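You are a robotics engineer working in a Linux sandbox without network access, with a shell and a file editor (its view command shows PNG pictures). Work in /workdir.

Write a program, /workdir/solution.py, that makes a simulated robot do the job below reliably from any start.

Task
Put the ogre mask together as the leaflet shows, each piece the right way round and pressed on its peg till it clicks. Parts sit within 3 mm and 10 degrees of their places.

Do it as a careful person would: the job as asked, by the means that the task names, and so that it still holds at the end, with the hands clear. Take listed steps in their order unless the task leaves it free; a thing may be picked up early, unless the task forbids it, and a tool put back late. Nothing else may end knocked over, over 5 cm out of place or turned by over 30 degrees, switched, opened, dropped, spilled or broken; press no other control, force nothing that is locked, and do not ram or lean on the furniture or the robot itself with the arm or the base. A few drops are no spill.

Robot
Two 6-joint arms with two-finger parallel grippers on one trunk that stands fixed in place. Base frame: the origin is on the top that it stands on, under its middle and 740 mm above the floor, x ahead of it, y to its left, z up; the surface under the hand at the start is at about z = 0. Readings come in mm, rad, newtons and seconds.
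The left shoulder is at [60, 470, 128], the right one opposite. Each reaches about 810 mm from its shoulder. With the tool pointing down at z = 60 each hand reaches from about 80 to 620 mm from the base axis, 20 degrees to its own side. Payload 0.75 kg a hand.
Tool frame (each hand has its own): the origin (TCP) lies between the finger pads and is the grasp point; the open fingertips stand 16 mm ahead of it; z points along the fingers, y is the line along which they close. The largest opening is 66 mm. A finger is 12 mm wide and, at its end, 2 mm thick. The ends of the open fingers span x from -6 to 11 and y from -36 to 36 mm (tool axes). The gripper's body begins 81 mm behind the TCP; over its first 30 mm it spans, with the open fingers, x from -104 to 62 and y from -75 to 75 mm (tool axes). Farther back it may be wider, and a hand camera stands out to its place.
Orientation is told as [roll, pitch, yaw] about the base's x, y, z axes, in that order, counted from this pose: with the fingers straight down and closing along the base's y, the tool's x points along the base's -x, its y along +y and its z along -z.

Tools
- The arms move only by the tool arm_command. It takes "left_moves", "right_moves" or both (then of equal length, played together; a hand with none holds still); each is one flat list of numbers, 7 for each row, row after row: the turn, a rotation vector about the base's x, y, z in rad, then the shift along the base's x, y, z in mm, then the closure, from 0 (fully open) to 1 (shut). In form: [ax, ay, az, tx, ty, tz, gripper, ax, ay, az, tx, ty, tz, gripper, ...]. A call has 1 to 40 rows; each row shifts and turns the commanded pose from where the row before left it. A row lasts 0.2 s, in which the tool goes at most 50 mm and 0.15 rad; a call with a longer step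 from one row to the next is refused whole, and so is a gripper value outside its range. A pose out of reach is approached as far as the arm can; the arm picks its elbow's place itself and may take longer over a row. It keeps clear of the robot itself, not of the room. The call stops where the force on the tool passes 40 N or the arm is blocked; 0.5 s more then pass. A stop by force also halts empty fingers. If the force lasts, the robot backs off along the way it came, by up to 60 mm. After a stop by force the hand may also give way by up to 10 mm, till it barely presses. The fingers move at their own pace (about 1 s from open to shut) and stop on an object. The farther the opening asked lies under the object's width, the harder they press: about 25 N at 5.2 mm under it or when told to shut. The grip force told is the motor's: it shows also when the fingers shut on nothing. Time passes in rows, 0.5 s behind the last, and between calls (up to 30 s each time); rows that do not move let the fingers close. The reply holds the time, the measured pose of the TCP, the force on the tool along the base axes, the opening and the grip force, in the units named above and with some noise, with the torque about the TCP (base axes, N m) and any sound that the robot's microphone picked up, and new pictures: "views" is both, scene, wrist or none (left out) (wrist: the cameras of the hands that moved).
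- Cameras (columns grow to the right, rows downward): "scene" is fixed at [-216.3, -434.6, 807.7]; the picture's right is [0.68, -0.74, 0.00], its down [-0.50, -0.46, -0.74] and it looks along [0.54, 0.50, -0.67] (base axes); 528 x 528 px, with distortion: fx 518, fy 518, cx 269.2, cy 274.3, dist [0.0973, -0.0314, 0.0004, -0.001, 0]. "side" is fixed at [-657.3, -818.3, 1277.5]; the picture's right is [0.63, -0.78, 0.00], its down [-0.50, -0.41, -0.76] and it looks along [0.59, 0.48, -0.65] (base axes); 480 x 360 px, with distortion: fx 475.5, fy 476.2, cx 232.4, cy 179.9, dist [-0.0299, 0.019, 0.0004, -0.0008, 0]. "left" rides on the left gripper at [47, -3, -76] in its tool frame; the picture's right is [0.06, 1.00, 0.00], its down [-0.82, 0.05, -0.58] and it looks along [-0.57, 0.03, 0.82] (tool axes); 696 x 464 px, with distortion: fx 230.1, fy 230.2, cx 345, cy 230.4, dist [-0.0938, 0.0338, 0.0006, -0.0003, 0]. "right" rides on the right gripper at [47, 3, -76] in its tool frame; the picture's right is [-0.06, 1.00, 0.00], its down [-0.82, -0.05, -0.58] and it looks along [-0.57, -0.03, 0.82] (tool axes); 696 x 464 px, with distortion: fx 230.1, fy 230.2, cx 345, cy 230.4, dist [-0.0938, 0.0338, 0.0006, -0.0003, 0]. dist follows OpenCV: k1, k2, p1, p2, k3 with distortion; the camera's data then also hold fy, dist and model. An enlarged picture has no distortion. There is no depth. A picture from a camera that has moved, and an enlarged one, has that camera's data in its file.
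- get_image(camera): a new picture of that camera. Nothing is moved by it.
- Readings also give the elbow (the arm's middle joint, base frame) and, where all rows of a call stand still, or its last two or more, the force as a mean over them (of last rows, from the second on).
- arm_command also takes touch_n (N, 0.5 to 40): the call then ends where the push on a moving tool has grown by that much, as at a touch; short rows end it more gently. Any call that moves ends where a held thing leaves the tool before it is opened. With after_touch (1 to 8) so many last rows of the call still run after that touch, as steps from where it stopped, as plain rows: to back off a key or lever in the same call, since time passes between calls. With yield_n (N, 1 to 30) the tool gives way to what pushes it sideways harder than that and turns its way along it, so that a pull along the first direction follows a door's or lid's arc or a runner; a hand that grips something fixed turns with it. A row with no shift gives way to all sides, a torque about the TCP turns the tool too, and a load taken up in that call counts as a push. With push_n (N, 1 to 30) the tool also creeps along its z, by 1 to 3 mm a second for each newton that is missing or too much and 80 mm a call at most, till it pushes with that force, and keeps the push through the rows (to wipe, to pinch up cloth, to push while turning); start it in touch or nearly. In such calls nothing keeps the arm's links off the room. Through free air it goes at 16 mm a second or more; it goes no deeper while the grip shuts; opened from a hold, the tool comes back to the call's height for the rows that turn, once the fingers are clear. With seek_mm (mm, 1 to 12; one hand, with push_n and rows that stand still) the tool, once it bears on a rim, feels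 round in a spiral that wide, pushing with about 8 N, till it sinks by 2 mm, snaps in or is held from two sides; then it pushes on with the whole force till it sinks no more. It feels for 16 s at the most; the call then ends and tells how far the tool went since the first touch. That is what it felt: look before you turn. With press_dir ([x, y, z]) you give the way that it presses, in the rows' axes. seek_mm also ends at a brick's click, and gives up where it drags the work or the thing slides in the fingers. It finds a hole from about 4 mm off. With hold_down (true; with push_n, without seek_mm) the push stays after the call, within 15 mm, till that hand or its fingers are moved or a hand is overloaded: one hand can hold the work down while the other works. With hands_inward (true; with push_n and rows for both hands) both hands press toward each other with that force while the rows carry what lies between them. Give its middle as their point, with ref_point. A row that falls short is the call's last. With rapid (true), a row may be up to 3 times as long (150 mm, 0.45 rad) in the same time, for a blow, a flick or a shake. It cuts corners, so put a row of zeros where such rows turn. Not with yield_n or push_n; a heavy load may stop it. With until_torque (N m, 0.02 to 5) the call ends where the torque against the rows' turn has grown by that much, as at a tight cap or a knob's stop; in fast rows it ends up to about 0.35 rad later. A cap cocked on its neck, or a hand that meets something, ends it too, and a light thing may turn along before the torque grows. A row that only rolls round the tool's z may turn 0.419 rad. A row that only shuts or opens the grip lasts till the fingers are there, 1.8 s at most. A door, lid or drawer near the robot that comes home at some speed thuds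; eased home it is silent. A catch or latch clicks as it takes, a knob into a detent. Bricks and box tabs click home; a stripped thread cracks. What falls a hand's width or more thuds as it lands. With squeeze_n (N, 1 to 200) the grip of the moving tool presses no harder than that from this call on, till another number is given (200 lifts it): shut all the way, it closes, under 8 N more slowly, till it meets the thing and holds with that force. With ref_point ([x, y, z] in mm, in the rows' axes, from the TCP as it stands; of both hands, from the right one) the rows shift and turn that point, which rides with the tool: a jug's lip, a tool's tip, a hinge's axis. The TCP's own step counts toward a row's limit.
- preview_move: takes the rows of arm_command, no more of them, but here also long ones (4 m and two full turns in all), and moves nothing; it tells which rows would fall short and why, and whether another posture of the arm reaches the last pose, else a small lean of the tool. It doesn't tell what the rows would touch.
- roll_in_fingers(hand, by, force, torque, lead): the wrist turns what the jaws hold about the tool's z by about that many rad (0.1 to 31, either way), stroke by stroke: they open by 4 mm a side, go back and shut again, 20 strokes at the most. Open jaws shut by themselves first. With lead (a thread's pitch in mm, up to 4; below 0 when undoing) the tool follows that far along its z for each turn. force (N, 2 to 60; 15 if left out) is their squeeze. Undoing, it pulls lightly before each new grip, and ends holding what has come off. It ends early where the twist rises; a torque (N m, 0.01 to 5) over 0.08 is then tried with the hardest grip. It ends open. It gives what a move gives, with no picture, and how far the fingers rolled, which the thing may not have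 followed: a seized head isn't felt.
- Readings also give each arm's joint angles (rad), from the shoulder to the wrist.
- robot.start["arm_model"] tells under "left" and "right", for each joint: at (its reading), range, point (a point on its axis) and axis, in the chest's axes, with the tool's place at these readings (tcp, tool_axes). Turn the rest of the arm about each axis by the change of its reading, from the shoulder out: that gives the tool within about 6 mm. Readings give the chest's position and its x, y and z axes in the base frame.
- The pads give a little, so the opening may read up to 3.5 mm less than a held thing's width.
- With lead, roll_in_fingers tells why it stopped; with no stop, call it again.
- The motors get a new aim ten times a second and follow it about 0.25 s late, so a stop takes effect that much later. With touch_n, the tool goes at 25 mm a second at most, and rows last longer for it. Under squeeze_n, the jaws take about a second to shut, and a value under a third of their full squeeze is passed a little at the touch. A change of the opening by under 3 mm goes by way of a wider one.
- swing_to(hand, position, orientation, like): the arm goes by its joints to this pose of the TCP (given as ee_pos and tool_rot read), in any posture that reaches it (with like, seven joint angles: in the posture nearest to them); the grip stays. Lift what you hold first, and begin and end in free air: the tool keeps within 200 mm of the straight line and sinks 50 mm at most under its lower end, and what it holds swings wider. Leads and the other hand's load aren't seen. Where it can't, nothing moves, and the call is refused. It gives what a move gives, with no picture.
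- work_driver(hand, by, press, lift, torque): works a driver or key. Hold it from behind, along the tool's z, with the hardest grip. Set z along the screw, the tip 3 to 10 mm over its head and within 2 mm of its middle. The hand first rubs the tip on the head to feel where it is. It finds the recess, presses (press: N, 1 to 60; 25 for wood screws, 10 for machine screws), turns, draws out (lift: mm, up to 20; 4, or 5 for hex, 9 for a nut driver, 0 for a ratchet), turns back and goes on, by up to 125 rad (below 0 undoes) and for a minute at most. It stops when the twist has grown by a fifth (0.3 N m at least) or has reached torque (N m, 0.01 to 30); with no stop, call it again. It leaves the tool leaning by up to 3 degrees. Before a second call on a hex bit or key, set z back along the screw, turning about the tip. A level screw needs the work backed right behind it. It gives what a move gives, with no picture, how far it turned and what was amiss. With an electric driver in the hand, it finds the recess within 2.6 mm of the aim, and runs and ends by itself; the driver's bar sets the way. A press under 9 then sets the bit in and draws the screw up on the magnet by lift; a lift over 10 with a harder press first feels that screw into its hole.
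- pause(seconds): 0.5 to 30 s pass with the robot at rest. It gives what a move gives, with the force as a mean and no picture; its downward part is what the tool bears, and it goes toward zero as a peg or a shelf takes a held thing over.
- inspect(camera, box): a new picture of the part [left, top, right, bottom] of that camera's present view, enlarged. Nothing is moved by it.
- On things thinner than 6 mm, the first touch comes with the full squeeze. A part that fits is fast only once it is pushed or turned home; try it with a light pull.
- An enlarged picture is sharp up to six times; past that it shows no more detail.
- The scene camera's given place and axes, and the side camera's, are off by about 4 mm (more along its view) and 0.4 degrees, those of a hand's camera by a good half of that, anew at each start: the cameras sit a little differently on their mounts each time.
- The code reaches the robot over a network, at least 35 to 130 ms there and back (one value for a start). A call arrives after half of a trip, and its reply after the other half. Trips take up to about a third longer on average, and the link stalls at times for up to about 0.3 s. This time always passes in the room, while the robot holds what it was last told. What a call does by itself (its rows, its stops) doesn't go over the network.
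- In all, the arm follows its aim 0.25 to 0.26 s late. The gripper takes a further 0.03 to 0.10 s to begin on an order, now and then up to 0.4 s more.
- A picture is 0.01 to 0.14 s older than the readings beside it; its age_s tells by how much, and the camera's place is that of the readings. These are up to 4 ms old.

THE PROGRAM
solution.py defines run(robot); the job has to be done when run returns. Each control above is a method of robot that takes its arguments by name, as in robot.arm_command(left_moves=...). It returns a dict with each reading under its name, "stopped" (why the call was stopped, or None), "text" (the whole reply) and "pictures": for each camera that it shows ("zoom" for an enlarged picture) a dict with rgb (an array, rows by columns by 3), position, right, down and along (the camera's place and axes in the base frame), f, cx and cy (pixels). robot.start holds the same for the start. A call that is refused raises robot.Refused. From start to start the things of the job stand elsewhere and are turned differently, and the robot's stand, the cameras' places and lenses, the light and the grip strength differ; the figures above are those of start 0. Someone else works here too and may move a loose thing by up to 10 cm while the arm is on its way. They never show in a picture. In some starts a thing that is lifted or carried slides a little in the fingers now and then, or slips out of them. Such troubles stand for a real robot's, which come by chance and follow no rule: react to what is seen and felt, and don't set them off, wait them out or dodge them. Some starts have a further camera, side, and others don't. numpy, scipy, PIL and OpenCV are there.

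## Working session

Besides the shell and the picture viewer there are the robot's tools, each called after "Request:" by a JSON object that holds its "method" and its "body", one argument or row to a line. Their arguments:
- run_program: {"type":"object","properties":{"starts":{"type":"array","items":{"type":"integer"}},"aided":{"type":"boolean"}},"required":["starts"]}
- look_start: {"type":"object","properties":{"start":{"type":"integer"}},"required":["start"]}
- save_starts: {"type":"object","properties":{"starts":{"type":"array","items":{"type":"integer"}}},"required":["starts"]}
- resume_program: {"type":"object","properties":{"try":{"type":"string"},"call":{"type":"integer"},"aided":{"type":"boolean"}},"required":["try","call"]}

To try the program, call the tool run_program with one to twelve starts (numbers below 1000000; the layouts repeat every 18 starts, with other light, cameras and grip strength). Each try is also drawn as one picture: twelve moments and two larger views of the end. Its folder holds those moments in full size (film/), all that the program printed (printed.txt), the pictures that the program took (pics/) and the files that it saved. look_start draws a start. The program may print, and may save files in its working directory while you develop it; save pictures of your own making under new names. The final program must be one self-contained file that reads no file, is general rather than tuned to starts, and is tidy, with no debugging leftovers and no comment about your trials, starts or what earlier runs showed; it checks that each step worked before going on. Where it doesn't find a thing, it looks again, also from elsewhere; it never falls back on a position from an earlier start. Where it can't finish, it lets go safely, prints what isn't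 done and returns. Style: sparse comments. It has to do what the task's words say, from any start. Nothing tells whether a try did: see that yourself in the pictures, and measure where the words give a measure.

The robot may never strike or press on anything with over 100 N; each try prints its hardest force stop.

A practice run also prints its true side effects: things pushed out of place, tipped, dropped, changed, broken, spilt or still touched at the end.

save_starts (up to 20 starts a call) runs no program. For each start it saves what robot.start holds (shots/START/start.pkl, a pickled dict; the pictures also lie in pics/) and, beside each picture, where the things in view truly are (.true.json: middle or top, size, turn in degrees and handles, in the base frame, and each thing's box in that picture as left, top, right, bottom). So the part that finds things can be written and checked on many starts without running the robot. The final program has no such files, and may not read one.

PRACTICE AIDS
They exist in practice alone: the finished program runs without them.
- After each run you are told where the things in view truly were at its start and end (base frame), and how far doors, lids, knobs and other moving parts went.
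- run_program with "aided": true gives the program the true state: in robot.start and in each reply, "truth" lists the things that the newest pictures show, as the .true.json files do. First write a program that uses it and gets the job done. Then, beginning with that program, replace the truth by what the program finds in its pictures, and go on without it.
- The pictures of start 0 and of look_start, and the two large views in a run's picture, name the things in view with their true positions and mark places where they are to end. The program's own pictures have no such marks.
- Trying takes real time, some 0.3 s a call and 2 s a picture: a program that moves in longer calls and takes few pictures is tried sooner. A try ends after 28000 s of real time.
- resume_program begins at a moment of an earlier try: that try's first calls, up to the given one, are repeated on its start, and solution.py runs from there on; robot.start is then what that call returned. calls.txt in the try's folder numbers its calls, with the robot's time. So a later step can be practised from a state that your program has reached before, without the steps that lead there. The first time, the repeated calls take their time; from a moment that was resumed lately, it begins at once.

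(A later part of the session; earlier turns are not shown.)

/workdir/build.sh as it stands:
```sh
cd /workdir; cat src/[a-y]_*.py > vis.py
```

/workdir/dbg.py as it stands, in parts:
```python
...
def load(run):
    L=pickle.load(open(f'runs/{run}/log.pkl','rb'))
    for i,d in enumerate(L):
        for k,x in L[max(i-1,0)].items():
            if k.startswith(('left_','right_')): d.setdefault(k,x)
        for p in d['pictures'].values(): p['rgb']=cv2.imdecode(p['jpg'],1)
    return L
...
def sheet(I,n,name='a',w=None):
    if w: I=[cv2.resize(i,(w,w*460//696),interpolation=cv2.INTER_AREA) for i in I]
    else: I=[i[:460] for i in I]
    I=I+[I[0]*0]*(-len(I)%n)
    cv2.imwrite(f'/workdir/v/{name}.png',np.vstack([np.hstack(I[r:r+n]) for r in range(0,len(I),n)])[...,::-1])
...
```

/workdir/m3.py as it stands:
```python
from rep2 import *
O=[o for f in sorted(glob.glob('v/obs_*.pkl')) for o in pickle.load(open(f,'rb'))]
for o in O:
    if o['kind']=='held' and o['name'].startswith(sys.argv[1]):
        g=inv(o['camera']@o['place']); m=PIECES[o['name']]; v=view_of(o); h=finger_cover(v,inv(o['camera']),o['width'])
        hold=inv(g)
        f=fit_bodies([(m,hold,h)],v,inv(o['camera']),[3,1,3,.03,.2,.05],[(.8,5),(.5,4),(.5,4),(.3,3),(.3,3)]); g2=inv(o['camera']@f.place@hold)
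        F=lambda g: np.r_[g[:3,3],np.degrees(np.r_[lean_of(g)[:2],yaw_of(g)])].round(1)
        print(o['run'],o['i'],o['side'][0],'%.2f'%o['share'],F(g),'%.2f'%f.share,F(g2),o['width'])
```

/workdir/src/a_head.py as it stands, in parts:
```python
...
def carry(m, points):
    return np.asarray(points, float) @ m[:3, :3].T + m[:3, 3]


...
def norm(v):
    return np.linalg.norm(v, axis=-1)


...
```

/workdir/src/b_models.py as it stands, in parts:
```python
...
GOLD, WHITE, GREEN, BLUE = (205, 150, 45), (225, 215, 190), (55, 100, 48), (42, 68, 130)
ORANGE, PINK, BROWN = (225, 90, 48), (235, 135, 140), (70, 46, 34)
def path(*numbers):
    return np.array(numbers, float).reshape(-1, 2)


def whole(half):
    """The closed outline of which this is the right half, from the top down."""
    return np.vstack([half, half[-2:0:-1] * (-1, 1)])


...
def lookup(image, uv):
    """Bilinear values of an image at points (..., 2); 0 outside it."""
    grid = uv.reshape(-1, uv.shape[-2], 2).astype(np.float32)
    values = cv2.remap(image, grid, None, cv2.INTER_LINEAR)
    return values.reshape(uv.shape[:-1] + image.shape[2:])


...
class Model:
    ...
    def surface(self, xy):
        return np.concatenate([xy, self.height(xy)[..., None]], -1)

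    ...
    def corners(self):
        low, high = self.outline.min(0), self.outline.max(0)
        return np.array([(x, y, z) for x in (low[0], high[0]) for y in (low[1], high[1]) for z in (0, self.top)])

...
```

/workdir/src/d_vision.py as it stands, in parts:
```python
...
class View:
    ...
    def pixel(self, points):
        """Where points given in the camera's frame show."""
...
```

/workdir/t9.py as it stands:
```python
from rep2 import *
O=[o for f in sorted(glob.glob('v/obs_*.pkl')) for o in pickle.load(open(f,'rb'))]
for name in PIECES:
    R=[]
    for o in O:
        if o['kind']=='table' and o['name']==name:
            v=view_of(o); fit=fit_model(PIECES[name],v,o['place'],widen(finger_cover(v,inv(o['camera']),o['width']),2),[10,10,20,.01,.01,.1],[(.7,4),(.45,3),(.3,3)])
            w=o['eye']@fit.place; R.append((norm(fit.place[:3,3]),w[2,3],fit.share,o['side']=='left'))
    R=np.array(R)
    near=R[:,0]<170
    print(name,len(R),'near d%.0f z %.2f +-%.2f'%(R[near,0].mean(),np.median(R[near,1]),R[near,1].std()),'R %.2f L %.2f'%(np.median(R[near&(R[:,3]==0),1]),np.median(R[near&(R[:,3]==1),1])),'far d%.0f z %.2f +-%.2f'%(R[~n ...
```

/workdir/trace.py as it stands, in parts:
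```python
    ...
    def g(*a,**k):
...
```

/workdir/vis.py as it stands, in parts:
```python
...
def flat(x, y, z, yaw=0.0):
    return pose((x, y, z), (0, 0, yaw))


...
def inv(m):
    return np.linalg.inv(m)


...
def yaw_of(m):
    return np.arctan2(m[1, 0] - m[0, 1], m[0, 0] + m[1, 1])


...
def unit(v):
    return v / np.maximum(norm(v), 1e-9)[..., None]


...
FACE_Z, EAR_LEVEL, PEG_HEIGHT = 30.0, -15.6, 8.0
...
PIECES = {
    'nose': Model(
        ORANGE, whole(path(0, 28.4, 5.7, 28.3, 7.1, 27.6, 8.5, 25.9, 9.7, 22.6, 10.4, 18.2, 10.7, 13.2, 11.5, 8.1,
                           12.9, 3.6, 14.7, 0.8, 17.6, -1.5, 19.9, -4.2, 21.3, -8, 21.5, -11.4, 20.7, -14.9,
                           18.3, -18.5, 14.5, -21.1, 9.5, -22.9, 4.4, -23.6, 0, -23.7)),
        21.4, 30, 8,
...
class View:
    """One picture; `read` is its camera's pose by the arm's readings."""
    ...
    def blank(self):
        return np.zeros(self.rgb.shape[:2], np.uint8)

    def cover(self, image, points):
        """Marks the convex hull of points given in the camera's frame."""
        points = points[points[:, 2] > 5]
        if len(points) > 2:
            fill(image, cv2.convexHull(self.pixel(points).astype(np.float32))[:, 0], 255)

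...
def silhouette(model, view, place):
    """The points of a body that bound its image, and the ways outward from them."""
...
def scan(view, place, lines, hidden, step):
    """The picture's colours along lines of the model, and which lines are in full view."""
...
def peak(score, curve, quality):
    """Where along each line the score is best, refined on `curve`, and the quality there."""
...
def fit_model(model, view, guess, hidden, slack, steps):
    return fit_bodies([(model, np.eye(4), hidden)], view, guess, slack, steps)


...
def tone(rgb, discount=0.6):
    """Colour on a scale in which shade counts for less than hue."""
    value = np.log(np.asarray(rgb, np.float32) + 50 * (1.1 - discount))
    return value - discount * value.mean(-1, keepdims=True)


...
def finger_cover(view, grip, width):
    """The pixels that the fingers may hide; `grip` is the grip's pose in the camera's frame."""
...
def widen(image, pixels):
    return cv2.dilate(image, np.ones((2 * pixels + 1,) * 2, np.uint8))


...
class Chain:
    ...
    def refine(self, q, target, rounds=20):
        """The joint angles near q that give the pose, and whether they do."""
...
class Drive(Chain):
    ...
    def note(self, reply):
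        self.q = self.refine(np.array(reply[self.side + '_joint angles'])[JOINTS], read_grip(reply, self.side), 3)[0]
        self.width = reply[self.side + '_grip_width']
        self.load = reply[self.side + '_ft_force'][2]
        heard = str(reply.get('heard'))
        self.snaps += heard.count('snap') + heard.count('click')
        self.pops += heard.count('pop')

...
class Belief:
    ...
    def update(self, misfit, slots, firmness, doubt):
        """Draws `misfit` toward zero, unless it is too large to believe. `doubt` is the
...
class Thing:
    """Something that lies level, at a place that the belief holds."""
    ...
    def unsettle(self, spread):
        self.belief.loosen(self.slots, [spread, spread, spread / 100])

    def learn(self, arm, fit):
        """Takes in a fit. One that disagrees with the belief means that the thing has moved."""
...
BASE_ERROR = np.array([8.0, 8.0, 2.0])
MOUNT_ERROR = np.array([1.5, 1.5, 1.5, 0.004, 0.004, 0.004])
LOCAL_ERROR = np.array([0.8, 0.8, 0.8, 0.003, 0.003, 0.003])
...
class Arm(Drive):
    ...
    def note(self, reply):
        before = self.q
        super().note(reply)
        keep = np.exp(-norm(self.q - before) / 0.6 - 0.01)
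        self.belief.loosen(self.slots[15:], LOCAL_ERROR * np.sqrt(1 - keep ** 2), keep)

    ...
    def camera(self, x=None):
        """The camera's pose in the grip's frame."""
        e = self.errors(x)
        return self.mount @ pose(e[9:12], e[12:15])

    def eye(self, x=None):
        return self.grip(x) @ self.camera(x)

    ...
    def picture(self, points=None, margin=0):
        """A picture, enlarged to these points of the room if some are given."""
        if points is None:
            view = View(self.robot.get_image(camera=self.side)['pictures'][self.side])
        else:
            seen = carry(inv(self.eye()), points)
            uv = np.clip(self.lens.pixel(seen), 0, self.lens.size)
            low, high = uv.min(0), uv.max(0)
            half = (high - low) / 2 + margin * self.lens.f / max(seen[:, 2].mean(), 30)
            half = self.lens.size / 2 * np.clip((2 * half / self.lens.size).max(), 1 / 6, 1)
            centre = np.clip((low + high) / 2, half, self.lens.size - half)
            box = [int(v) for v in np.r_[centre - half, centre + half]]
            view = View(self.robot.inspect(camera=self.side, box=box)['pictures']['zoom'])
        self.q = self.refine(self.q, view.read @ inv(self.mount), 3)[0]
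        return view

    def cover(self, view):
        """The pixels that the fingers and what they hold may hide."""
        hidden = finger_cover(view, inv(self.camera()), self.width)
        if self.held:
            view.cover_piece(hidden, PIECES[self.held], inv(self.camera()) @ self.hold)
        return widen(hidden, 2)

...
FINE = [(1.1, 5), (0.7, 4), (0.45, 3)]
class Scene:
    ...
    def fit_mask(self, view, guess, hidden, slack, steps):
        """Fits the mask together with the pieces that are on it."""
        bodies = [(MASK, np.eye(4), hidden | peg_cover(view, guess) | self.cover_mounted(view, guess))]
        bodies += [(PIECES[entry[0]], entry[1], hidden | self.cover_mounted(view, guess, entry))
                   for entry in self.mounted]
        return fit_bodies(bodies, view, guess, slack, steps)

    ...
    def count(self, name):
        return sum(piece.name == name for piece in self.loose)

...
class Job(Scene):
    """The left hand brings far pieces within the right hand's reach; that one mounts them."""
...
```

View /workdir/v/a.png

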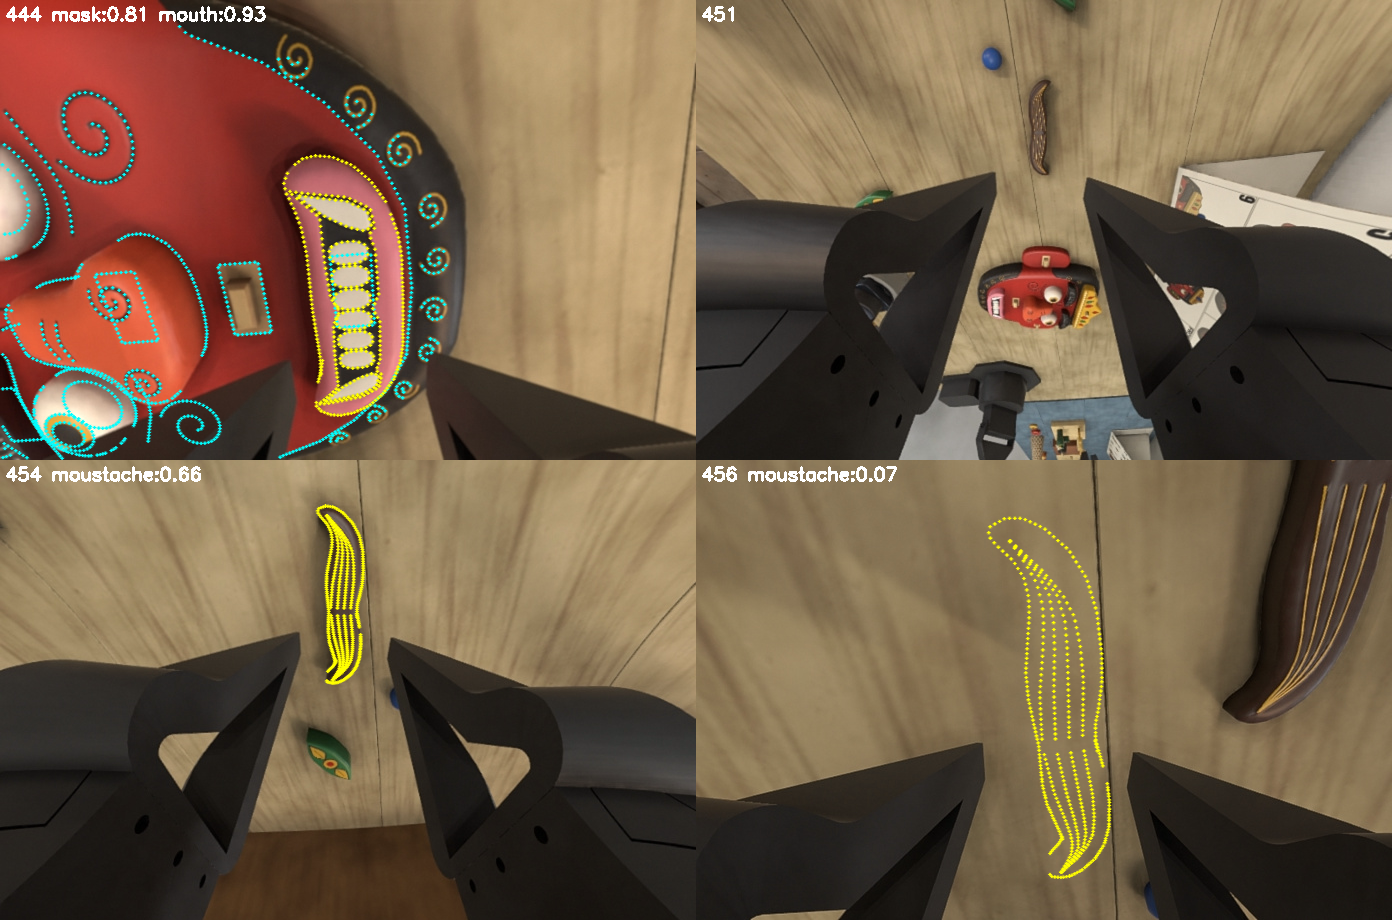

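```bash
cd /workdir && cat > ed.py <<'E'
def sub(f,a,b):
    f=F.get(f,f); s=open(f).read(); assert s.count(a)==1,(f,a[:60],s.count(a)); open(f,'w').write(s.replace(a,b))
def between(f,a,b,new):
    f=F.get(f,f); s=open(f).read(); i=s.index(a); j=s.index(b,i) if b else len(s); open(f,'w').write(s[:i]+new+s[j:])
import glob
F={p[4].upper():p for p in glob.glob('src/*.py')}
E
python3 - <<'E'
from ed import *
sub('G',"        self.q = self.refine(self.q, view.read @ inv(self.mount), 3)[0]\n","""        self.first_view = self.first_view or (self.place(self.q), view.read)
        place, read = self.first_view  # the arm may creep while it stands
        self.q = self.refine(self.q, view.read @ inv(read) @ place, 3)[0]
""")
sub('G',"        super().note(reply)\n","        super().note(reply)\n        self.first_view = None\n")
sub('G',"MOUNT_ERROR = np.array([1.5, 1.5, 1.5,","MOUNT_ERROR = np.array([2, 2, 2,")
E
bash build.sh
cat > obs.py <<'E'
# replays the estimator over a logged run and collects the observations
from dbg import *
import sys
class Fake:
    def __init__(s,L): s.start=L[0]
def collect(run):
    L=load(run); job=Job(Fake(L)); obs=[]
    for i,d in enumerate(L[1:],1):
        if d['call']=='arm_command':
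            side='left' if 'left_moves' in d['kw'] else 'right'; arm=job.arms[side]; arm.note(d)
            if d['kw'][side+'_moves'][-1]<.99 and arm.held: arm.held=None; arm.hold=np.eye(4); job.mask.unsettle(2 if side=='right' else 0)
            continue
        side=d['kw']['camera']; arm=job.arms[side]; fits=d.get('fits',[])
        pic=list(d['pictures'].values())[0]; view=View(pic)
        arm.first_view=arm.first_view or (arm.place(arm.q),view.read); pl,rd=arm.first_view; arm.q=arm.refine(arm.q,view.read@inv(rd)@pl,3)[0]
        if not fits: continue
        if fits[0][0][0][0] is None:
            fit=fit_model(arm.width,view,inv(arm.camera()),view.blank(),[4,4,4,1e-3,1e-3,1e-3],[(1.2,5),(.6,4),(.3,3)])
            if fit.share>.7: job.belief.update(lambda x:(arm.camera(x)@fit.place)[:3,3],arm.slots,fit.firmness[:3,:3],.04*np.eye(3))
            continue
        held=[f for f in fits if f[0][0][0]!='mask' and abs(f[0][0][1]-np.eye(4)).max()>1e-6]
        masks=[f for f in fits if f[0][0][0]=='mask']
        rec=dict(run=run,i=i,side=side,pic={k:v for k,v in pic.items() if k!='rgb'},width=arm.width,camera=arm.camera(),zoom=d['call']=='inspect')
        if held:
            f=max(held,key=lambda f:f[3]); arm.held=f[0][0][0]; arm.hold=arm.camera()@f[2]@f[0][0][1]
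            obs.append(dict(rec,kind='held',name=arm.held,place=f[2]@f[0][0][1],share=f[3],eye=arm.eye(),guess=held[0][1]@held[0][0][0][1]))
        if masks:
            f=max(masks,key=lambda f:f[3]); job.mounted=[tuple(b) for b in f[0][1:]]
            if f[3]<.55: continue
            if job.mask is None:
                seen=arm.eye()@f[2]; job.mask=Thing(job.belief,'mask',flat(*seen[:2,3],FACE_Z,yaw_of(seen)),60)
            fit=job.fit_mask(view,f[2],arm.cover(view),[5,5,4,.02,.02,.04],[(.7,4),(.45,3),(.4,3)] if d['call']=='inspect' else [(1.1,4),(.7,3)])
            job.mask.learn(arm,fit)
            obs.append(dict(rec,kind='mask',name='mask',place=fit.place,share=fit.share,eye=arm.eye(),mounted=list(job.mounted),held=arm.held,hold=arm.hold,mask=job.mask.place(),offset=[g[0][0][0] for g in fits if g[0][0][0]!='mask' and not held]))
        elif not held:
            f=max(fits,key=lambda f:f[3])
            if f[3]>.35 and (arm.eye()@f[2])[2,3]<8: obs.append(dict(rec,kind='table',name=f[0][0][0],place=f[2],share=f[3],eye=arm.eye(),guess=f[1]))
    return obs
def view_of(o): return View(dict(o['pic'],rgb=cv2.imdecode(o['pic']['jpg'],1)))
def allobs(pat='*'): return [o for f in sorted(glob.glob(f'v/obs_{pat}.pkl')) for o in pickle.load(open(f,'rb'))]
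if __name__=='__main__':
    for r in sys.argv[1:]: pickle.dump(collect(r),open(f'v/obs_{r}.pkl','wb'))
E
export OMP_NUM_THREADS=1; (python3 obs.py 021_start5 021_start6 021_start7 021_start8 018_start1 019_start0 019_start2 &  python3 obs.py 021_start9 021_start10 021_start11 021_start12 019_start3 019_start4; wait); ls -la v/obs* | wc -l
cat > m7.py <<'E'
from obs import *
import vis,inspect
O=allobs(); src=inspect.getsource(vis.find_outline)
for name in sys.argv[1].split(','):
  for disc in map(float,sys.argv[2].split(',')):
    exec(src.replace('0.85',str(disc)).replace('< 0.3]','< %f]'%(.3+(.85-disc)*.8)),vis.__dict__); out=[]
    for kind,zoom in (('table',False),('table',True),('held',True)):
        R=[]
        for o in [o for o in O if o['kind']==kind and o['name'].startswith(name) and o['zoom']==zoom][::1 if kind=='table' else 3]:
            v=view_of(o); f=fit_model(PIECES[o['name']],v,o['place'],widen(finger_cover(v,inv(o['camera']),o['width']),2),[6,6,3,.02,.02,.15],FINE)
            R.append((f.share,(o['eye']@f.place)[2,3]))
        R=np.array(R); out.append(f'{kind}{int(zoom)} n{len(R)} '+str(np.percentile(R[:,0],[0,10,50]))+(' z %.1f+-%.1f'%(R[:,1].mean(),R[:,1].std()) if kind=='table' else ''))
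    print(name,disc,' | '.join(out))
E
python3 m7.py moust,eyebrow .85,.7,.5,.3 & python3 m7.py jewel,nose,ear,mouth,diad .85,.7 > v/o.txt; wait; cat v/o.txt
```

```text
13
moust 0.85 table0 n32 [0.54 0.59 0.68] z 0.9+-1.1 | table1 n63 [0.52 0.65 0.76] z 1.0+-1.0 | held1 n35 [0.61 0.69 0.84]
moust 0.7 table0 n32 [0.59 0.61 0.72] z 0.9+-1.1 | table1 n63 [0.5  0.66 0.75] z 1.2+-1.1 | held1 n35 [0.62 0.68 0.84]
moust 0.5 table0 n32 [0.6  0.63 0.74] z 1.0+-1.1 | table1 n63 [0.5  0.66 0.76] z 1.2+-1.2 | held1 n35 [0.59 0.67 0.83]
moust 0.3 table0 n32 [0.61 0.64 0.76] z 1.0+-1.1 | table1 n63 [0.51 0.67 0.77] z 1.2+-1.2 | held1 n35 [0.58 0.67 0.82]
eyebrow 0.85 table0 n47 [0.59 0.7  0.85] z -0.8+-1.1 | table1 n77 [0.39 0.72 0.84] z -0.2+-0.9 | held1 n48 [0.66 0.73 0.84]
eyebrow 0.7 table0 n47 [0.55 0.66 0.84] z -0.6+-1.1 | table1 n77 [0.41 0.68 0.81] z 0.0+-0.9 | held1 n48 [0.67 0.77 0.86]
eyebrow 0.5 table0 n47 [0.54 0.59 0.77] z -0.5+-1.2 | table1 n77 [0.4  0.54 0.75] z 0.0+-1.1 | held1 n48 [0.67 0.75 0.85]
eyebrow 0.3 table0 n47 [0.4  0.51 0.73] z -0.8+-1.1 | table1 n77 [0.4  0.56 0.72] z 0.1+-1.3 | held1 n48 [0.67 0.74 0.83]
jewel 0.85 table0 n19 [0.98 1.   1.  ] z -1.9+-1.4 | table1 n32 [0.97 1.   1.  ] z -0.7+-0.9 | held1 n19 [0.67 0.93 1.  ]
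jewel 0.7 table0 n19 [0.95 0.98 1.  ] z -1.5+-1.4 | table1 n32 [0.91 1.   1.  ] z -0.6+-0.9 | held1 n19 [0.6 0.9 1. ]
nose 0.85 table0 n22 [0.74 0.79 0.94] z 1.1+-1.0 | table1 n35 [0.95 0.97 1.  ] z 0.6+-1.6 | held1 n36 [0.59 0.71 0.85]
nose 0.7 table0 n22 [0.72 0.77 0.93] z 1.5+-1.1 | table1 n35 [0.74 0.87 0.99] z 0.7+-1.6 | held1 n36 [0.6  0.71 0.83]
ear 0.85 table0 n44 [0.89 0.93 0.95] z -0.4+-1.3 | table1 n70 [0.76 0.9  0.95] z -0.5+-1.5 | held1 n41 [0.84 0.9  0.94]
ear 0.7 table0 n44 [0.91 0.92 0.95] z 0.0+-1.3 | table1 n70 [0.76 0.89 0.95] z -0.4+-1.4 | held1 n41 [0.83 0.9  0.94]
mouth 0.85 table0 n26 [0.92 0.95 0.99] z 0.6+-0.9 | table1 n40 [0.84 0.95 0.99] z -0.0+-1.0 | held1 n26 [0.95 0.96 0.99]
mouth 0.7 table0 n26 [0.93 0.94 0.98] z 0.4+-0.9 | table1 n40 [0.82 0.92 0.99] z -0.2+-1.0 | held1 n26 [0.93 0.93 0.97]
diad 0.85 table0 n28 [0.82 0.87 0.92] z 0.3+-1.0 | table1 n43 [0.88 0.96 0.99] z 0.3+-1.1 | held1 n28 [0.92 0.94 0.97]
diad 0.7 table0 n28 [0.83 0.88 0.94] z 0.6+-1.0 | table1 n43 [0.87 0.95 0.99] z 0.4+-1.1 | held1 n28 [0.91 0.95 0.97]
```

```bash
cd /workdir && cat > m2.py <<'E'
from obs import *
O=allobs(); I=[]
for name,kind,k in [a.split(',') for a in sys.argv[1:]]:
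    o=sorted([o for o in O if o['kind']==kind and o['name'].startswith(name) and o['zoom'] and norm(o['place'][:3,3])<200],key=lambda o:o['share'])[int(k)]
    m=PIECES[o['name']]; v=view_of(o); h=widen(finger_cover(v,inv(o['camera']),o['width']),2)
    fit=fit_model(m,v,o['place'],h,[6,6,3,.02,.02,.15],FINE)
    u=v.pixel(carry(fit.place,m.corners())); c=(u.min(0)+u.max(0))/2; r=max(np.ptp(u[:,0])/696,np.ptp(u[:,1])/920)*1.02
    im=np.clip(v.rgb,0,255).astype(np.uint8); M=np.array([[1/r,0,348-c[0]/r],[0,1/r,460-c[1]/r]]); im=cv2.warpAffine(im,M,(696,920),flags=cv2.INTER_CUBIC)
    f=np.vstack([w(m,v,fit.place,h,.45,3) for w in ([find_marks] if m.marks else [])+[find_outline]])
    for p,e in zip(v.pixel(carry(fit.place,f[:,:3]))@M[:,:2].T+M[:,2],f): cv2.circle(im,tuple(np.round(p*16).astype(int)),22,(0,255,255) if e[7]>.5 and abs(e[6])<.67 else (255,0,0),-1,cv2.LINE_AA,4)
    cv2.putText(im,'%s %d %.2f'%(o['run'],o['i'],fit.share),(5,20),0,.6,(255,255,255),2); I.append(im[:,100:600])
cv2.imwrite('v/a.png',np.hstack(I)[...,::-1])
E
python3 m2.py moust,table,0 moust,table,6 moust,held,0
```

```text
(no output)
```

View /workdir/v/a.png

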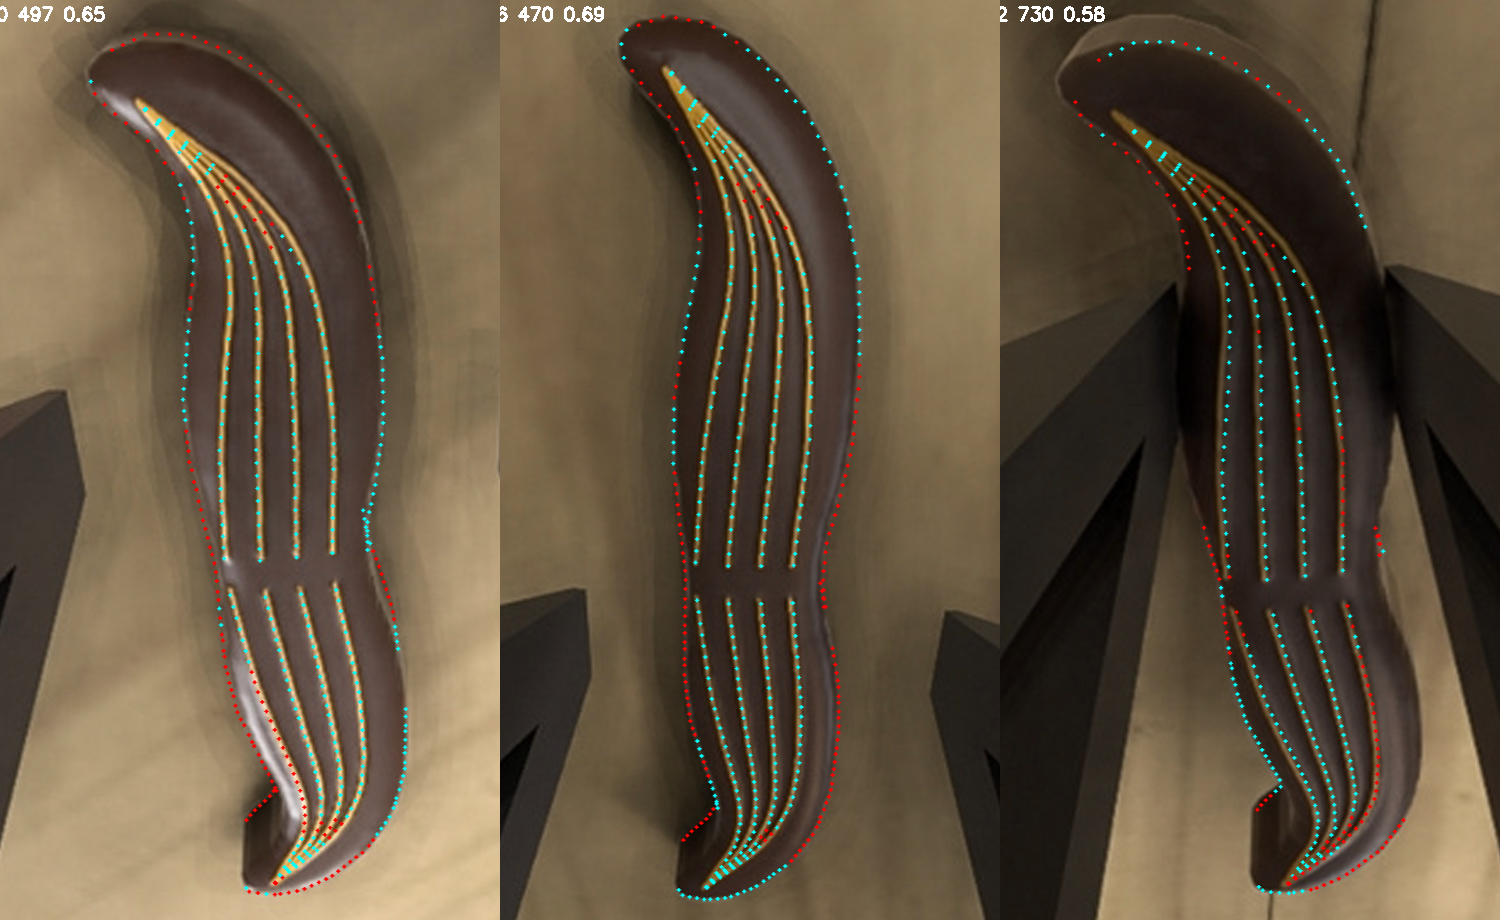

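```bash
cd /workdir && cat > m8.py <<'E'
from obs import *
O=allobs(); name=sys.argv[1]; m=PIECES[name]; S=22
x0,x1,y0,y1=map(float,sys.argv[2].split(','))
g=np.dstack(np.meshgrid(np.arange(x0,x1,1/S),np.arange(y1,y0,-1/S))); I=[]
acc={1:[],-1:[]}
for o in O:
    if o['kind']=='table' and o['name']==name and o['zoom'] and norm(o['place'][:3,3])<200:
        v=view_of(o); h=widen(finger_cover(v,inv(o['camera']),o['width']),2); f=fit_model(m,v,o['place'],h,[6,6,3,.02,.02,.15],FINE+[(.3,3)])
        for s in (1,-1):
            eye=inv(f.place)[:3,3]
            acc[1 if eye[0]*s>0 else -1].append(lookup(v.rgb,v.pixel(carry(f.place,m.surface(g*(s,1))))))
for s in (1,-1):
    im=np.clip(np.median(acc[s],0)*1.6,0,255).astype(np.uint8)
    for p in np.vstack([m.edges[:,:2],m.rim]): cv2.circle(im,(int((p[0]-x0)*S*16),int((y1-p[1])*S*16)),24,(0,255,255),-1,cv2.LINE_AA,4)
    for x in range(int(x0//5*5),int(x1),5):
        for y in range(int(y0//5*5),int(y1),5): cv2.drawMarker(im,(int((x-x0)*S),int((y1-y)*S)),(255,255,255),0,6)
        cv2.putText(im,str(x),(int((x-x0)*S),12),0,.45,(255,255,255))
    for y in range(int(y0//5*5),int(y1),5): cv2.putText(im,str(y),(0,int((y1-y)*S)),0,.45,(255,255,255))
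    I.append(im)
cv2.imwrite('v/a.png',np.vstack(I)[...,::-1])
E
python3 m8.py moustache -2,56,-13,13
```

```text
(no output)
```

View /workdir/v/a.png

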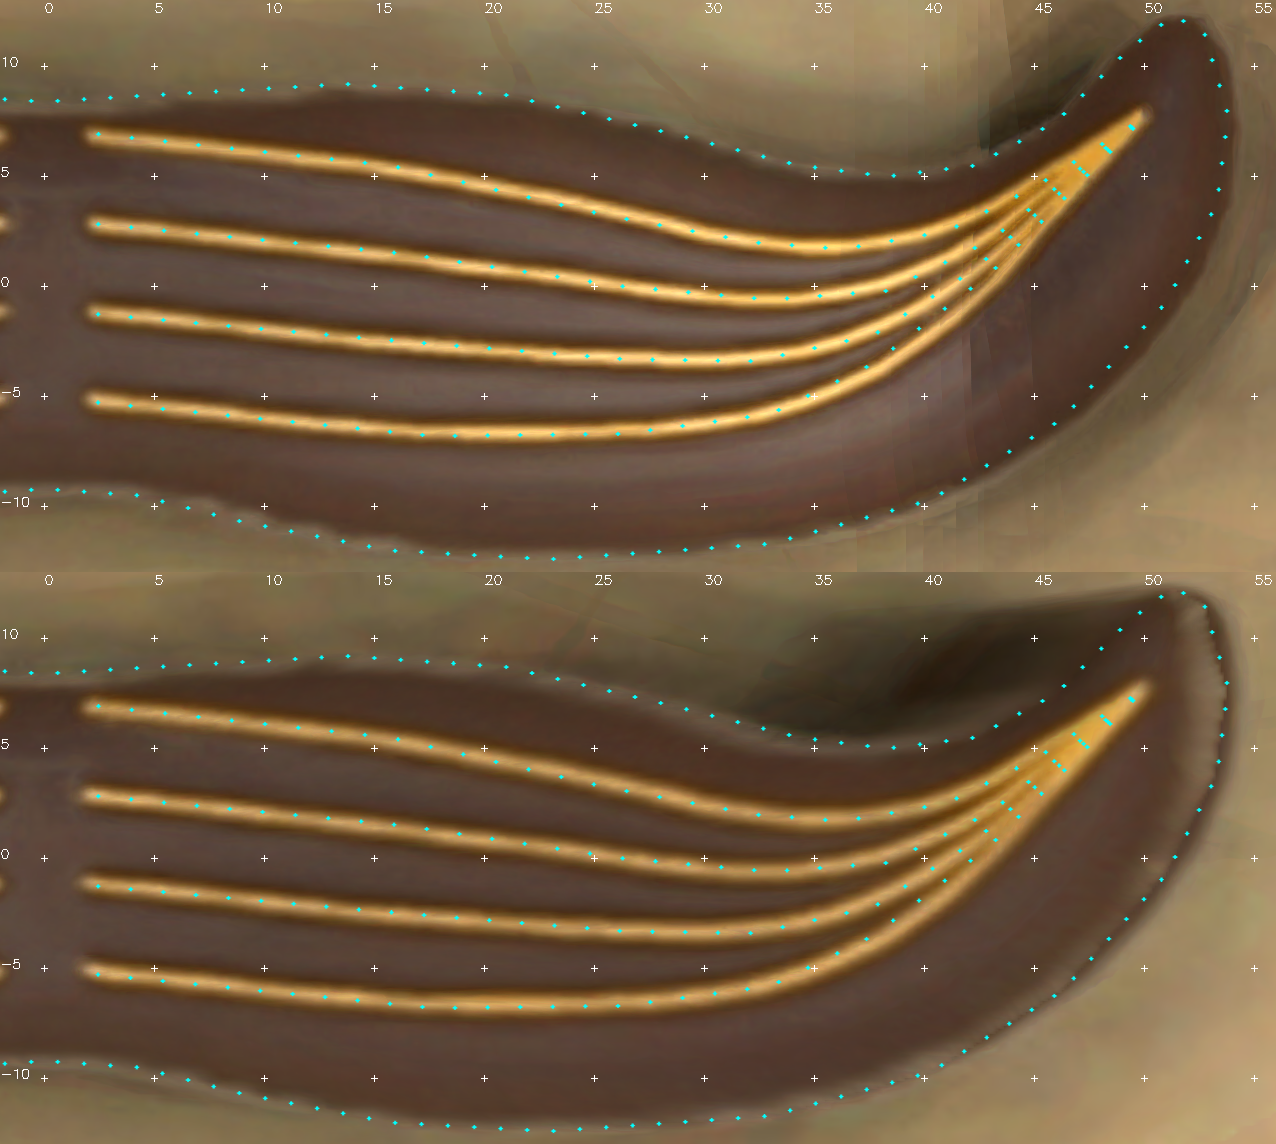

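```bash
cd /workdir && python3 - <<'E'
from ed import *
between('C',"        BROWN, whole(","    'ear ornament'","""        BROWN, whole(path(0, 7.9, 5, 8.15, 13.7, 8.85, 21, 8.4, 28.3, 6.8, 34.3, 5.4, 38.3, 5, 42.3, 5.5, 46, 7.5,
                          49.3, 10.8, 51.3, 12.3, 52.8, 11.6, 54, 7.8, 53.6, 3.8, 51.2, -0.7, 46.4, -6, 40.3, -9.7,
                          33, -11.6, 23, -12.25, 15.7, -11.75, 9, -10.25, 4.3, -9.4, 0, -9.25)),
        12, 15.2, 6.5,
        [(GOLD, path(*line, 50, 7.8), 0.6) for line in [
            (2, 6.9, 15.7, 5.3, 25.7, 3.2, 31, 2.1, 35.5, 1.75, 40, 2.3, 43, 3.4, 46, 5.1),
            (2, 2.85, 16.3, 1.4, 26.3, 0, 33, -0.6, 37.5, -0.2, 41, 1, 44, 2.9),
            (2, -1.15, 16.3, -2.6, 26.3, -3.3, 32.3, -3.3, 36, -2.5, 39.5, -1, 43, 1.3),
            (2, -5.15, 12, -6.3, 19, -6.7, 26.3, -6.55, 33, -5.7, 38, -3.7, 42, -0.8, 46, 3.2)]]),
""")
E
bash build.sh; export OMP_NUM_THREADS=1; sed -i 's/^from rep2 import \*/from obs import */' m1.py t9.py m3.py; sed -i "s/o\['kind'\]=='table' and o\['name'\]==name:/o['kind']=='table' and o['name']==name and o['zoom'] and o['share']>.55:/" m1.py t9.py; python3 m7.py moust .85,.6 & python3 m1.py > v/o.txt; wait; cat v/o.txt
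```

```text
moust 0.85 table0 n32 [0.53 0.58 0.69] z 0.7+-1.0 | table1 n63 [0.48 0.66 0.78] z 1.1+-1.0 | held1 n35 [0.61 0.69 0.86]
moust 0.6 table0 n32 [0.58 0.6  0.73] z 0.8+-1.1 | table1 n63 [0.5  0.68 0.76] z 1.2+-1.0 | held1 n35 [0.62 0.7  0.86]
nose 35 med res 0.169 -> 0.144 msx% 0.29(0.42) msy% -0.18(0.32) moy 0.15(0.04) mz -0.23(0.26) mzslope -0.25(0.18) foot -0.03(0.09) upper 0.04(0.08) upz 0.06(0.32) z 0.22
eye 72 med res 0.117 -> 0.070 msx% 0.46(0.50) msy% 0.54(0.49) moy 0.03(0.03) mz 0.03(0.20) mzslope 0.12(0.27) foot -0.01(0.06) upper 0.32(0.05) upz -0.85(0.24) z 0.03
diadem 43 med res 0.145 -> 0.096 msx% -0.14(0.09) msy% 0.28(0.17) moy -0.07(0.02) mz 0.00(0.15) mzslope -0.14(0.05) foot -0.08(0.05) upper 0.14(0.03) upz -0.36(0.17) z -0.12
eyebrow 75 med res 0.097 -> 0.060 msx% -0.37(0.31) msy% -6.85(1.89) moy 0.24(0.13) mz 0.73(0.25) mzslope -0.25(0.25) foot -0.21(0.06) upper 0.08(0.03) upz 0.18(0.23) z 0.02
mouth 40 med res 0.112 -> 0.075 msx% 0.13(0.16) msy% 0.25(0.27) moy 0.00(0.02) mz -0.25(0.23) mzslope 0.10(0.12) foot 0.01(0.06) upper 0.19(0.03) upz -0.58(0.23) z 0.02
moustache 62 med res 0.093 -> 0.083 msx% -0.18(0.11) msy% 0.84(0.24) moy -0.05(0.02) mz 0.44(0.14) mzslope 0.30(0.18) foot 0.06(0.05) upper 0.12(0.02) upz 0.13(0.15) z 0.11
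ear ornament 70 med res 0.119 -> 0.090 msx% -0.92(0.29) msy% -0.07(0.21) moy -0.01(0.04) mz 0.04(0.21) mzslope -0.04(0.05) foot -0.19(0.06) upper 0.13(0.03) upz -0.19(0.23) z -0.01
jewel 32 med res 0.074 -> 0.058 msx% 0.00(3.00) msy% 0.00(3.00) moy 0.00(0.50) mz 0.00(2.00) mzslope 0.00(1.00) foot -0.09(0.09) upper 0.14(0.07) upz -0.35(0.37) z 0.01
```

```bash
cd /workdir && cat > m9.py <<'E'
from obs import *
O=allobs(); I=[]
for o in sorted([o for o in O if o['kind']=='table' and o['name']=='moustache'],key=lambda o:o['share'])[:12]:
    m=PIECES[o['name']]; v=view_of(o); h=widen(finger_cover(v,inv(o['camera']),o['width']),2)
    fit=fit_model(m,v,o['place'],h,[6,6,3,.02,.02,.15],FINE)
    a=[w(m,v,fit.place,h,.45,3) for w in (find_marks,find_outline)]
    alt=[fit_model(m,v,o['place']@flat(*d),h,[6,6,3,.02,.02,.15],FINE) for d in ((0,0,0,np.pi),(0,4,0),(0,-4,0),(7,0,0))]
    print(o['run'],o['i'],o['zoom'],'d%.0f'%norm(fit.place[:3,3]),'%.2f'%fit.share,[(len(f),round(np.mean(f[:,7]*(abs(f[:,6])<.67)),2)) for f in a],[('%.2f %.1f'%(f.share,norm(f.place[:3,3]-fit.place[:3,3]))) for f in alt])
    if len(I)<4: I.append(np.clip(v.rgb,0,255).astype(np.uint8))
sheet(I,2)
E
python3 m9.py | sed 's/np.float64//g'
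```

```text
021_start8 617 False d158 0.68 [(272, (0.93)), (203, (0.36))] ['0.17 2.4', '0.41 5.2', '0.68 0.0', '0.28 4.0']
018_start1 491 True d302 0.48 [(272, (0.45)), (207, (0.55))] ['0.12 3.3', '0.48 0.1', '0.27 2.0', '0.46 0.4']
018_start1 487 False d162 0.53 [(272, (0.55)), (204, (0.49))] ['0.11 3.7', '0.53 0.1', '0.45 0.5', '0.53 0.1']
021_start9 487 False d163 0.56 [(272, (0.73)), (196, (0.34))] ['0.10 2.4', '0.57 0.0', '0.56 0.0', '0.56 0.1']
018_start1 524 False d159 0.58 [(265, (0.62)), (189, (0.54))] ['0.20 4.3', '0.59 0.0', '0.59 0.0', '0.57 0.2']
021_start12 28 True d390 0.63 [(272, (0.79)), (205, (0.41))] ['0.14 3.5', '0.63 0.3', '0.35 2.6', '0.30 5.5']
021_start5 459 False d164 0.56 [(272, (0.78)), (191, (0.27))] ['0.15 1.5', '0.56 0.0', '0.57 0.0', '0.57 0.1']
019_start2 570 False d162 0.60 [(272, (0.65)), (204, (0.56))] ['0.16 3.6', '0.60 0.0', '0.60 0.0', '0.59 0.2']
021_start6 460 True d306 0.67 [(272, (0.87)), (207, (0.43))] ['0.23 3.2', '0.66 0.1', '0.67 0.1', '0.67 0.1']
021_start7 28 True d375 0.64 [(272, (0.59)), (207, (0.73))] ['0.12 1.3', '0.63 0.1', '0.64 0.1', '0.63 0.3']
019_start3 598 False d155 0.63 [(259, (0.73)), (185, (0.53))] ['0.17 3.0', '0.63 0.0', '0.64 0.0', '0.63 0.1']
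021_start6 511 True d302 0.66 [(272, (0.99)), (204, (0.21))] ['0.16 1.4', '0.66 0.0', '0.34 3.2', '0.66 0.7']
```

View /workdir/v/a.png

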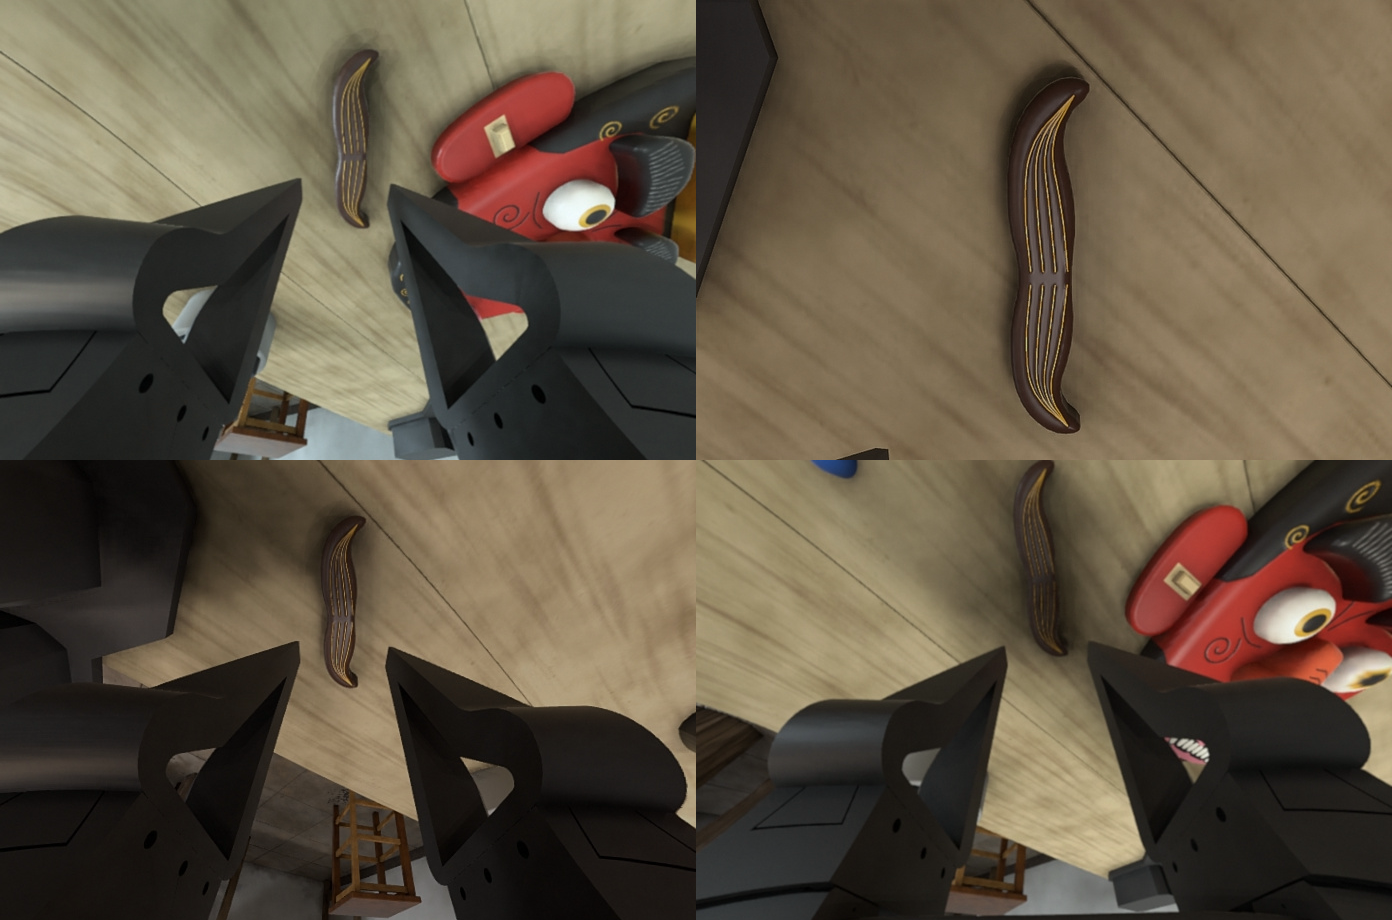

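```bash
cd /workdir && cat > m10.py <<'E'
from obs import *
import vis
O=allobs(); old=vis.find_outline
def make(disc,lo,span):
    def find_outline(model, view, place, hidden, step, reach):
        points, outward = silhouette(model, view, place)
        offsets = np.arange(-3 - reach, 4 + reach)[:, None] * step
        values, clear = scan(view, place, points[:, None] + offsets * outward[:, None], hidden, step)
        hue, own = tone(values, disc), tone(model.colour, disc)
        inner = hue[clear, :reach + 2].reshape(-1, 3)
        inner = inner[norm(tone(values,.85)[clear, :reach + 2].reshape(-1, 3) - tone(model.colour,.85)) < 0.3]
        if len(inner) > 10:
            own = np.median(inner, 0)
        away = unit(hue[:, -3:].mean(1) - own)
        windows = np.lib.stride_tricks.sliding_window_view(((hue - own) * away[:, None]).sum(-1), 7, 1)
        rise = windows @ (-0.25, -0.35, -0.4, 0, 0.4, 0.35, 0.25)
        clean = rise / (norm(hue[:, -3:].mean(1) - own)[:,None] + 0.1)
        shift, quality = peak(rise, rise, (clean - lo) / span)
        return np.c_[points, outward, shift * step, quality][clear]
    return find_outline
V={'old':old,'a.6':make(.6,.15,.2),'a.4':make(.4,.15,.2),'a.8':make(.8,.15,.2)}
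for name in sys.argv[1].split(','):
  for k in sys.argv[2].split(','):
    vis.find_outline=V[k]; out=[]; rng=np.random.default_rng(0)
    for kind in ('table','held'):
        R=[]; S=[o for o in O if o['kind']==kind and o['name'].startswith(name) and o['share']>.5]
        for o in S[::max(1,len(S)//40)]:
            v=view_of(o); h=widen(finger_cover(v,inv(o['camera']),o['width']),2); m=PIECES[o['name']]; fit=lambda p: fit_model(m,v,p,h,[6,6,3,.02,.02,.15],FINE)
            f=fit(o['place']); a=rng.uniform(0,6.3); g=fit(f.place@flat(4*np.cos(a),4*np.sin(a),0,rng.normal()*.05)); w=fit(f.place@flat(14*np.cos(a),14*np.sin(a),0,np.pi if m.period>4 else 1.5))
            R.append((f.share,(o['eye']@f.place)[2,3],norm(g.place[:3,3]-f.place[:3,3])<1.5,w.share*(norm(w.place[:3,3]-f.place[:3,3])>3 or m.period>0)))
        R=np.array(R); out.append(f'{kind} '+str(np.percentile(R[:,0],[0,10,50]))+(' z %.1f+-%.1f'%(R[:,1].mean(),R[:,1].std()) if kind=='table' else '')+' capt %.2f wrong %s'%(R[:,2].mean(),np.percentile(R[:,3],[50,100])))
    print(name,k,' | '.join(out))
E
export OMP_NUM_THREADS=1; python3 m10.py moust,eyebrow,nose old,a.8,a.6,a.4 & python3 m10.py jewel,ear,mouth old,a.8,a.6 > v/o.txt; wait; cat v/o.txt
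```

```text
moust old table [0.63 0.67 0.77] z 1.0+-1.0 capt 0.94 wrong [0.13 0.3 ] | held [0.59 0.69 0.86] capt 0.85 wrong [0.18 0.38]
moust a.8 table [0.74 0.79 0.87] z 0.7+-1.0 capt 0.94 wrong [0.17 0.32] | held [0.66 0.79 0.87] capt 0.98 wrong [0.2  0.35]
moust a.6 table [0.74 0.78 0.86] z 0.7+-1.0 capt 0.94 wrong [0.19 0.33] | held [0.67 0.77 0.86] capt 0.94 wrong [0.21 0.36]
moust a.4 table [0.73 0.78 0.87] z 0.8+-1.0 capt 0.94 wrong [0.19 0.3 ] | held [0.66 0.74 0.86] capt 0.92 wrong [0.22 0.37]
eyebrow old table [0.66 0.72 0.84] z -0.5+-1.0 capt 0.83 wrong [0.1  0.31] | held [0.66 0.73 0.84] capt 0.79 wrong [0.17 0.4 ]
eyebrow a.8 table [0.75 0.83 0.87] z -0.9+-1.1 capt 0.95 wrong [0.17 0.33] | held [0.66 0.77 0.86] capt 0.83 wrong [0.22 0.42]
eyebrow a.6 table [0.66 0.73 0.87] z -0.8+-1.1 capt 1.00 wrong [0.17 0.36] | held [0.67 0.76 0.86] capt 0.83 wrong [0.2  0.41]
eyebrow a.4 table [0.55 0.74 0.86] z -0.6+-1.1 capt 0.93 wrong [0.17 0.37] | held [0.61 0.72 0.86] capt 0.85 wrong [0.21 0.45]
nose old table [0.74 0.89 0.99] z 0.8+-1.4 capt 1.00 wrong [0.13 0.24] | held [0.66 0.73 0.87] capt 1.00 wrong [0.14 0.21]
nose a.8 table [0.76 0.92 0.99] z 0.5+-1.5 capt 1.00 wrong [0.13 0.28] | held [0.73 0.81 0.89] capt 1.00 wrong [0.15 0.29]
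nose a.6 table [0.75 0.91 0.99] z 0.5+-1.5 capt 1.00 wrong [0.12 0.24] | held [0.74 0.83 0.89] capt 1.00 wrong [0.15 0.26]
nose a.4 table [0.75 0.85 0.97] z 0.4+-1.5 capt 1.00 wrong [0.13 0.19] | held [0.73 0.81 0.91] capt 1.00 wrong [0.16 0.23]
jewel old table [0.97 1.   1.  ] z -1.1+-1.3 capt 1.00 wrong [0.11 0.27] | held [0.67 0.85 1.  ] capt 1.00 wrong [0.19 0.57]
jewel a.8 table [0.95 1.   1.  ] z -1.2+-1.3 capt 1.00 wrong [0.09 0.19] | held [0.85 0.95 1.  ] capt 1.00 wrong [0.17 0.58]
jewel a.6 table [0.95 1.   1.  ] z -1.2+-1.2 capt 1.00 wrong [0.09 0.17] | held [0.84 0.96 1.  ] capt 1.00 wrong [0.17 0.57]
ear old table [0.76 0.91 0.95] z -0.5+-1.3 capt 1.00 wrong [0.09 0.17] | held [0.84 0.9  0.94] capt 1.00 wrong [0.12 0.25]
ear a.8 table [0.81 0.93 0.96] z -1.2+-1.3 capt 1.00 wrong [0.08 0.18] | held [0.87 0.91 0.94] capt 1.00 wrong [0.13 0.29]
ear a.6 table [0.82 0.93 0.96] z -1.0+-1.2 capt 1.00 wrong [0.09 0.18] | held [0.84 0.91 0.94] capt 1.00 wrong [0.14 0.33]
mouth old table [0.84 0.95 0.99] z 0.2+-1.0 capt 1.00 wrong [0.12 0.3 ] | held [0.93 0.95 0.99] capt 1.00 wrong [0.15 0.4 ]
mouth a.8 table [0.96 0.98 0.99] z -0.1+-1.1 capt 1.00 wrong [0.16 0.36] | held [0.91 0.95 0.99] capt 1.00 wrong [0.19 0.41]
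mouth a.6 table [0.83 0.97 0.99] z -0.3+-1.0 capt 1.00 wrong [0.17 0.38] | held [0.9  0.94 0.98] capt 1.00 wrong [0.18 0.39]
```

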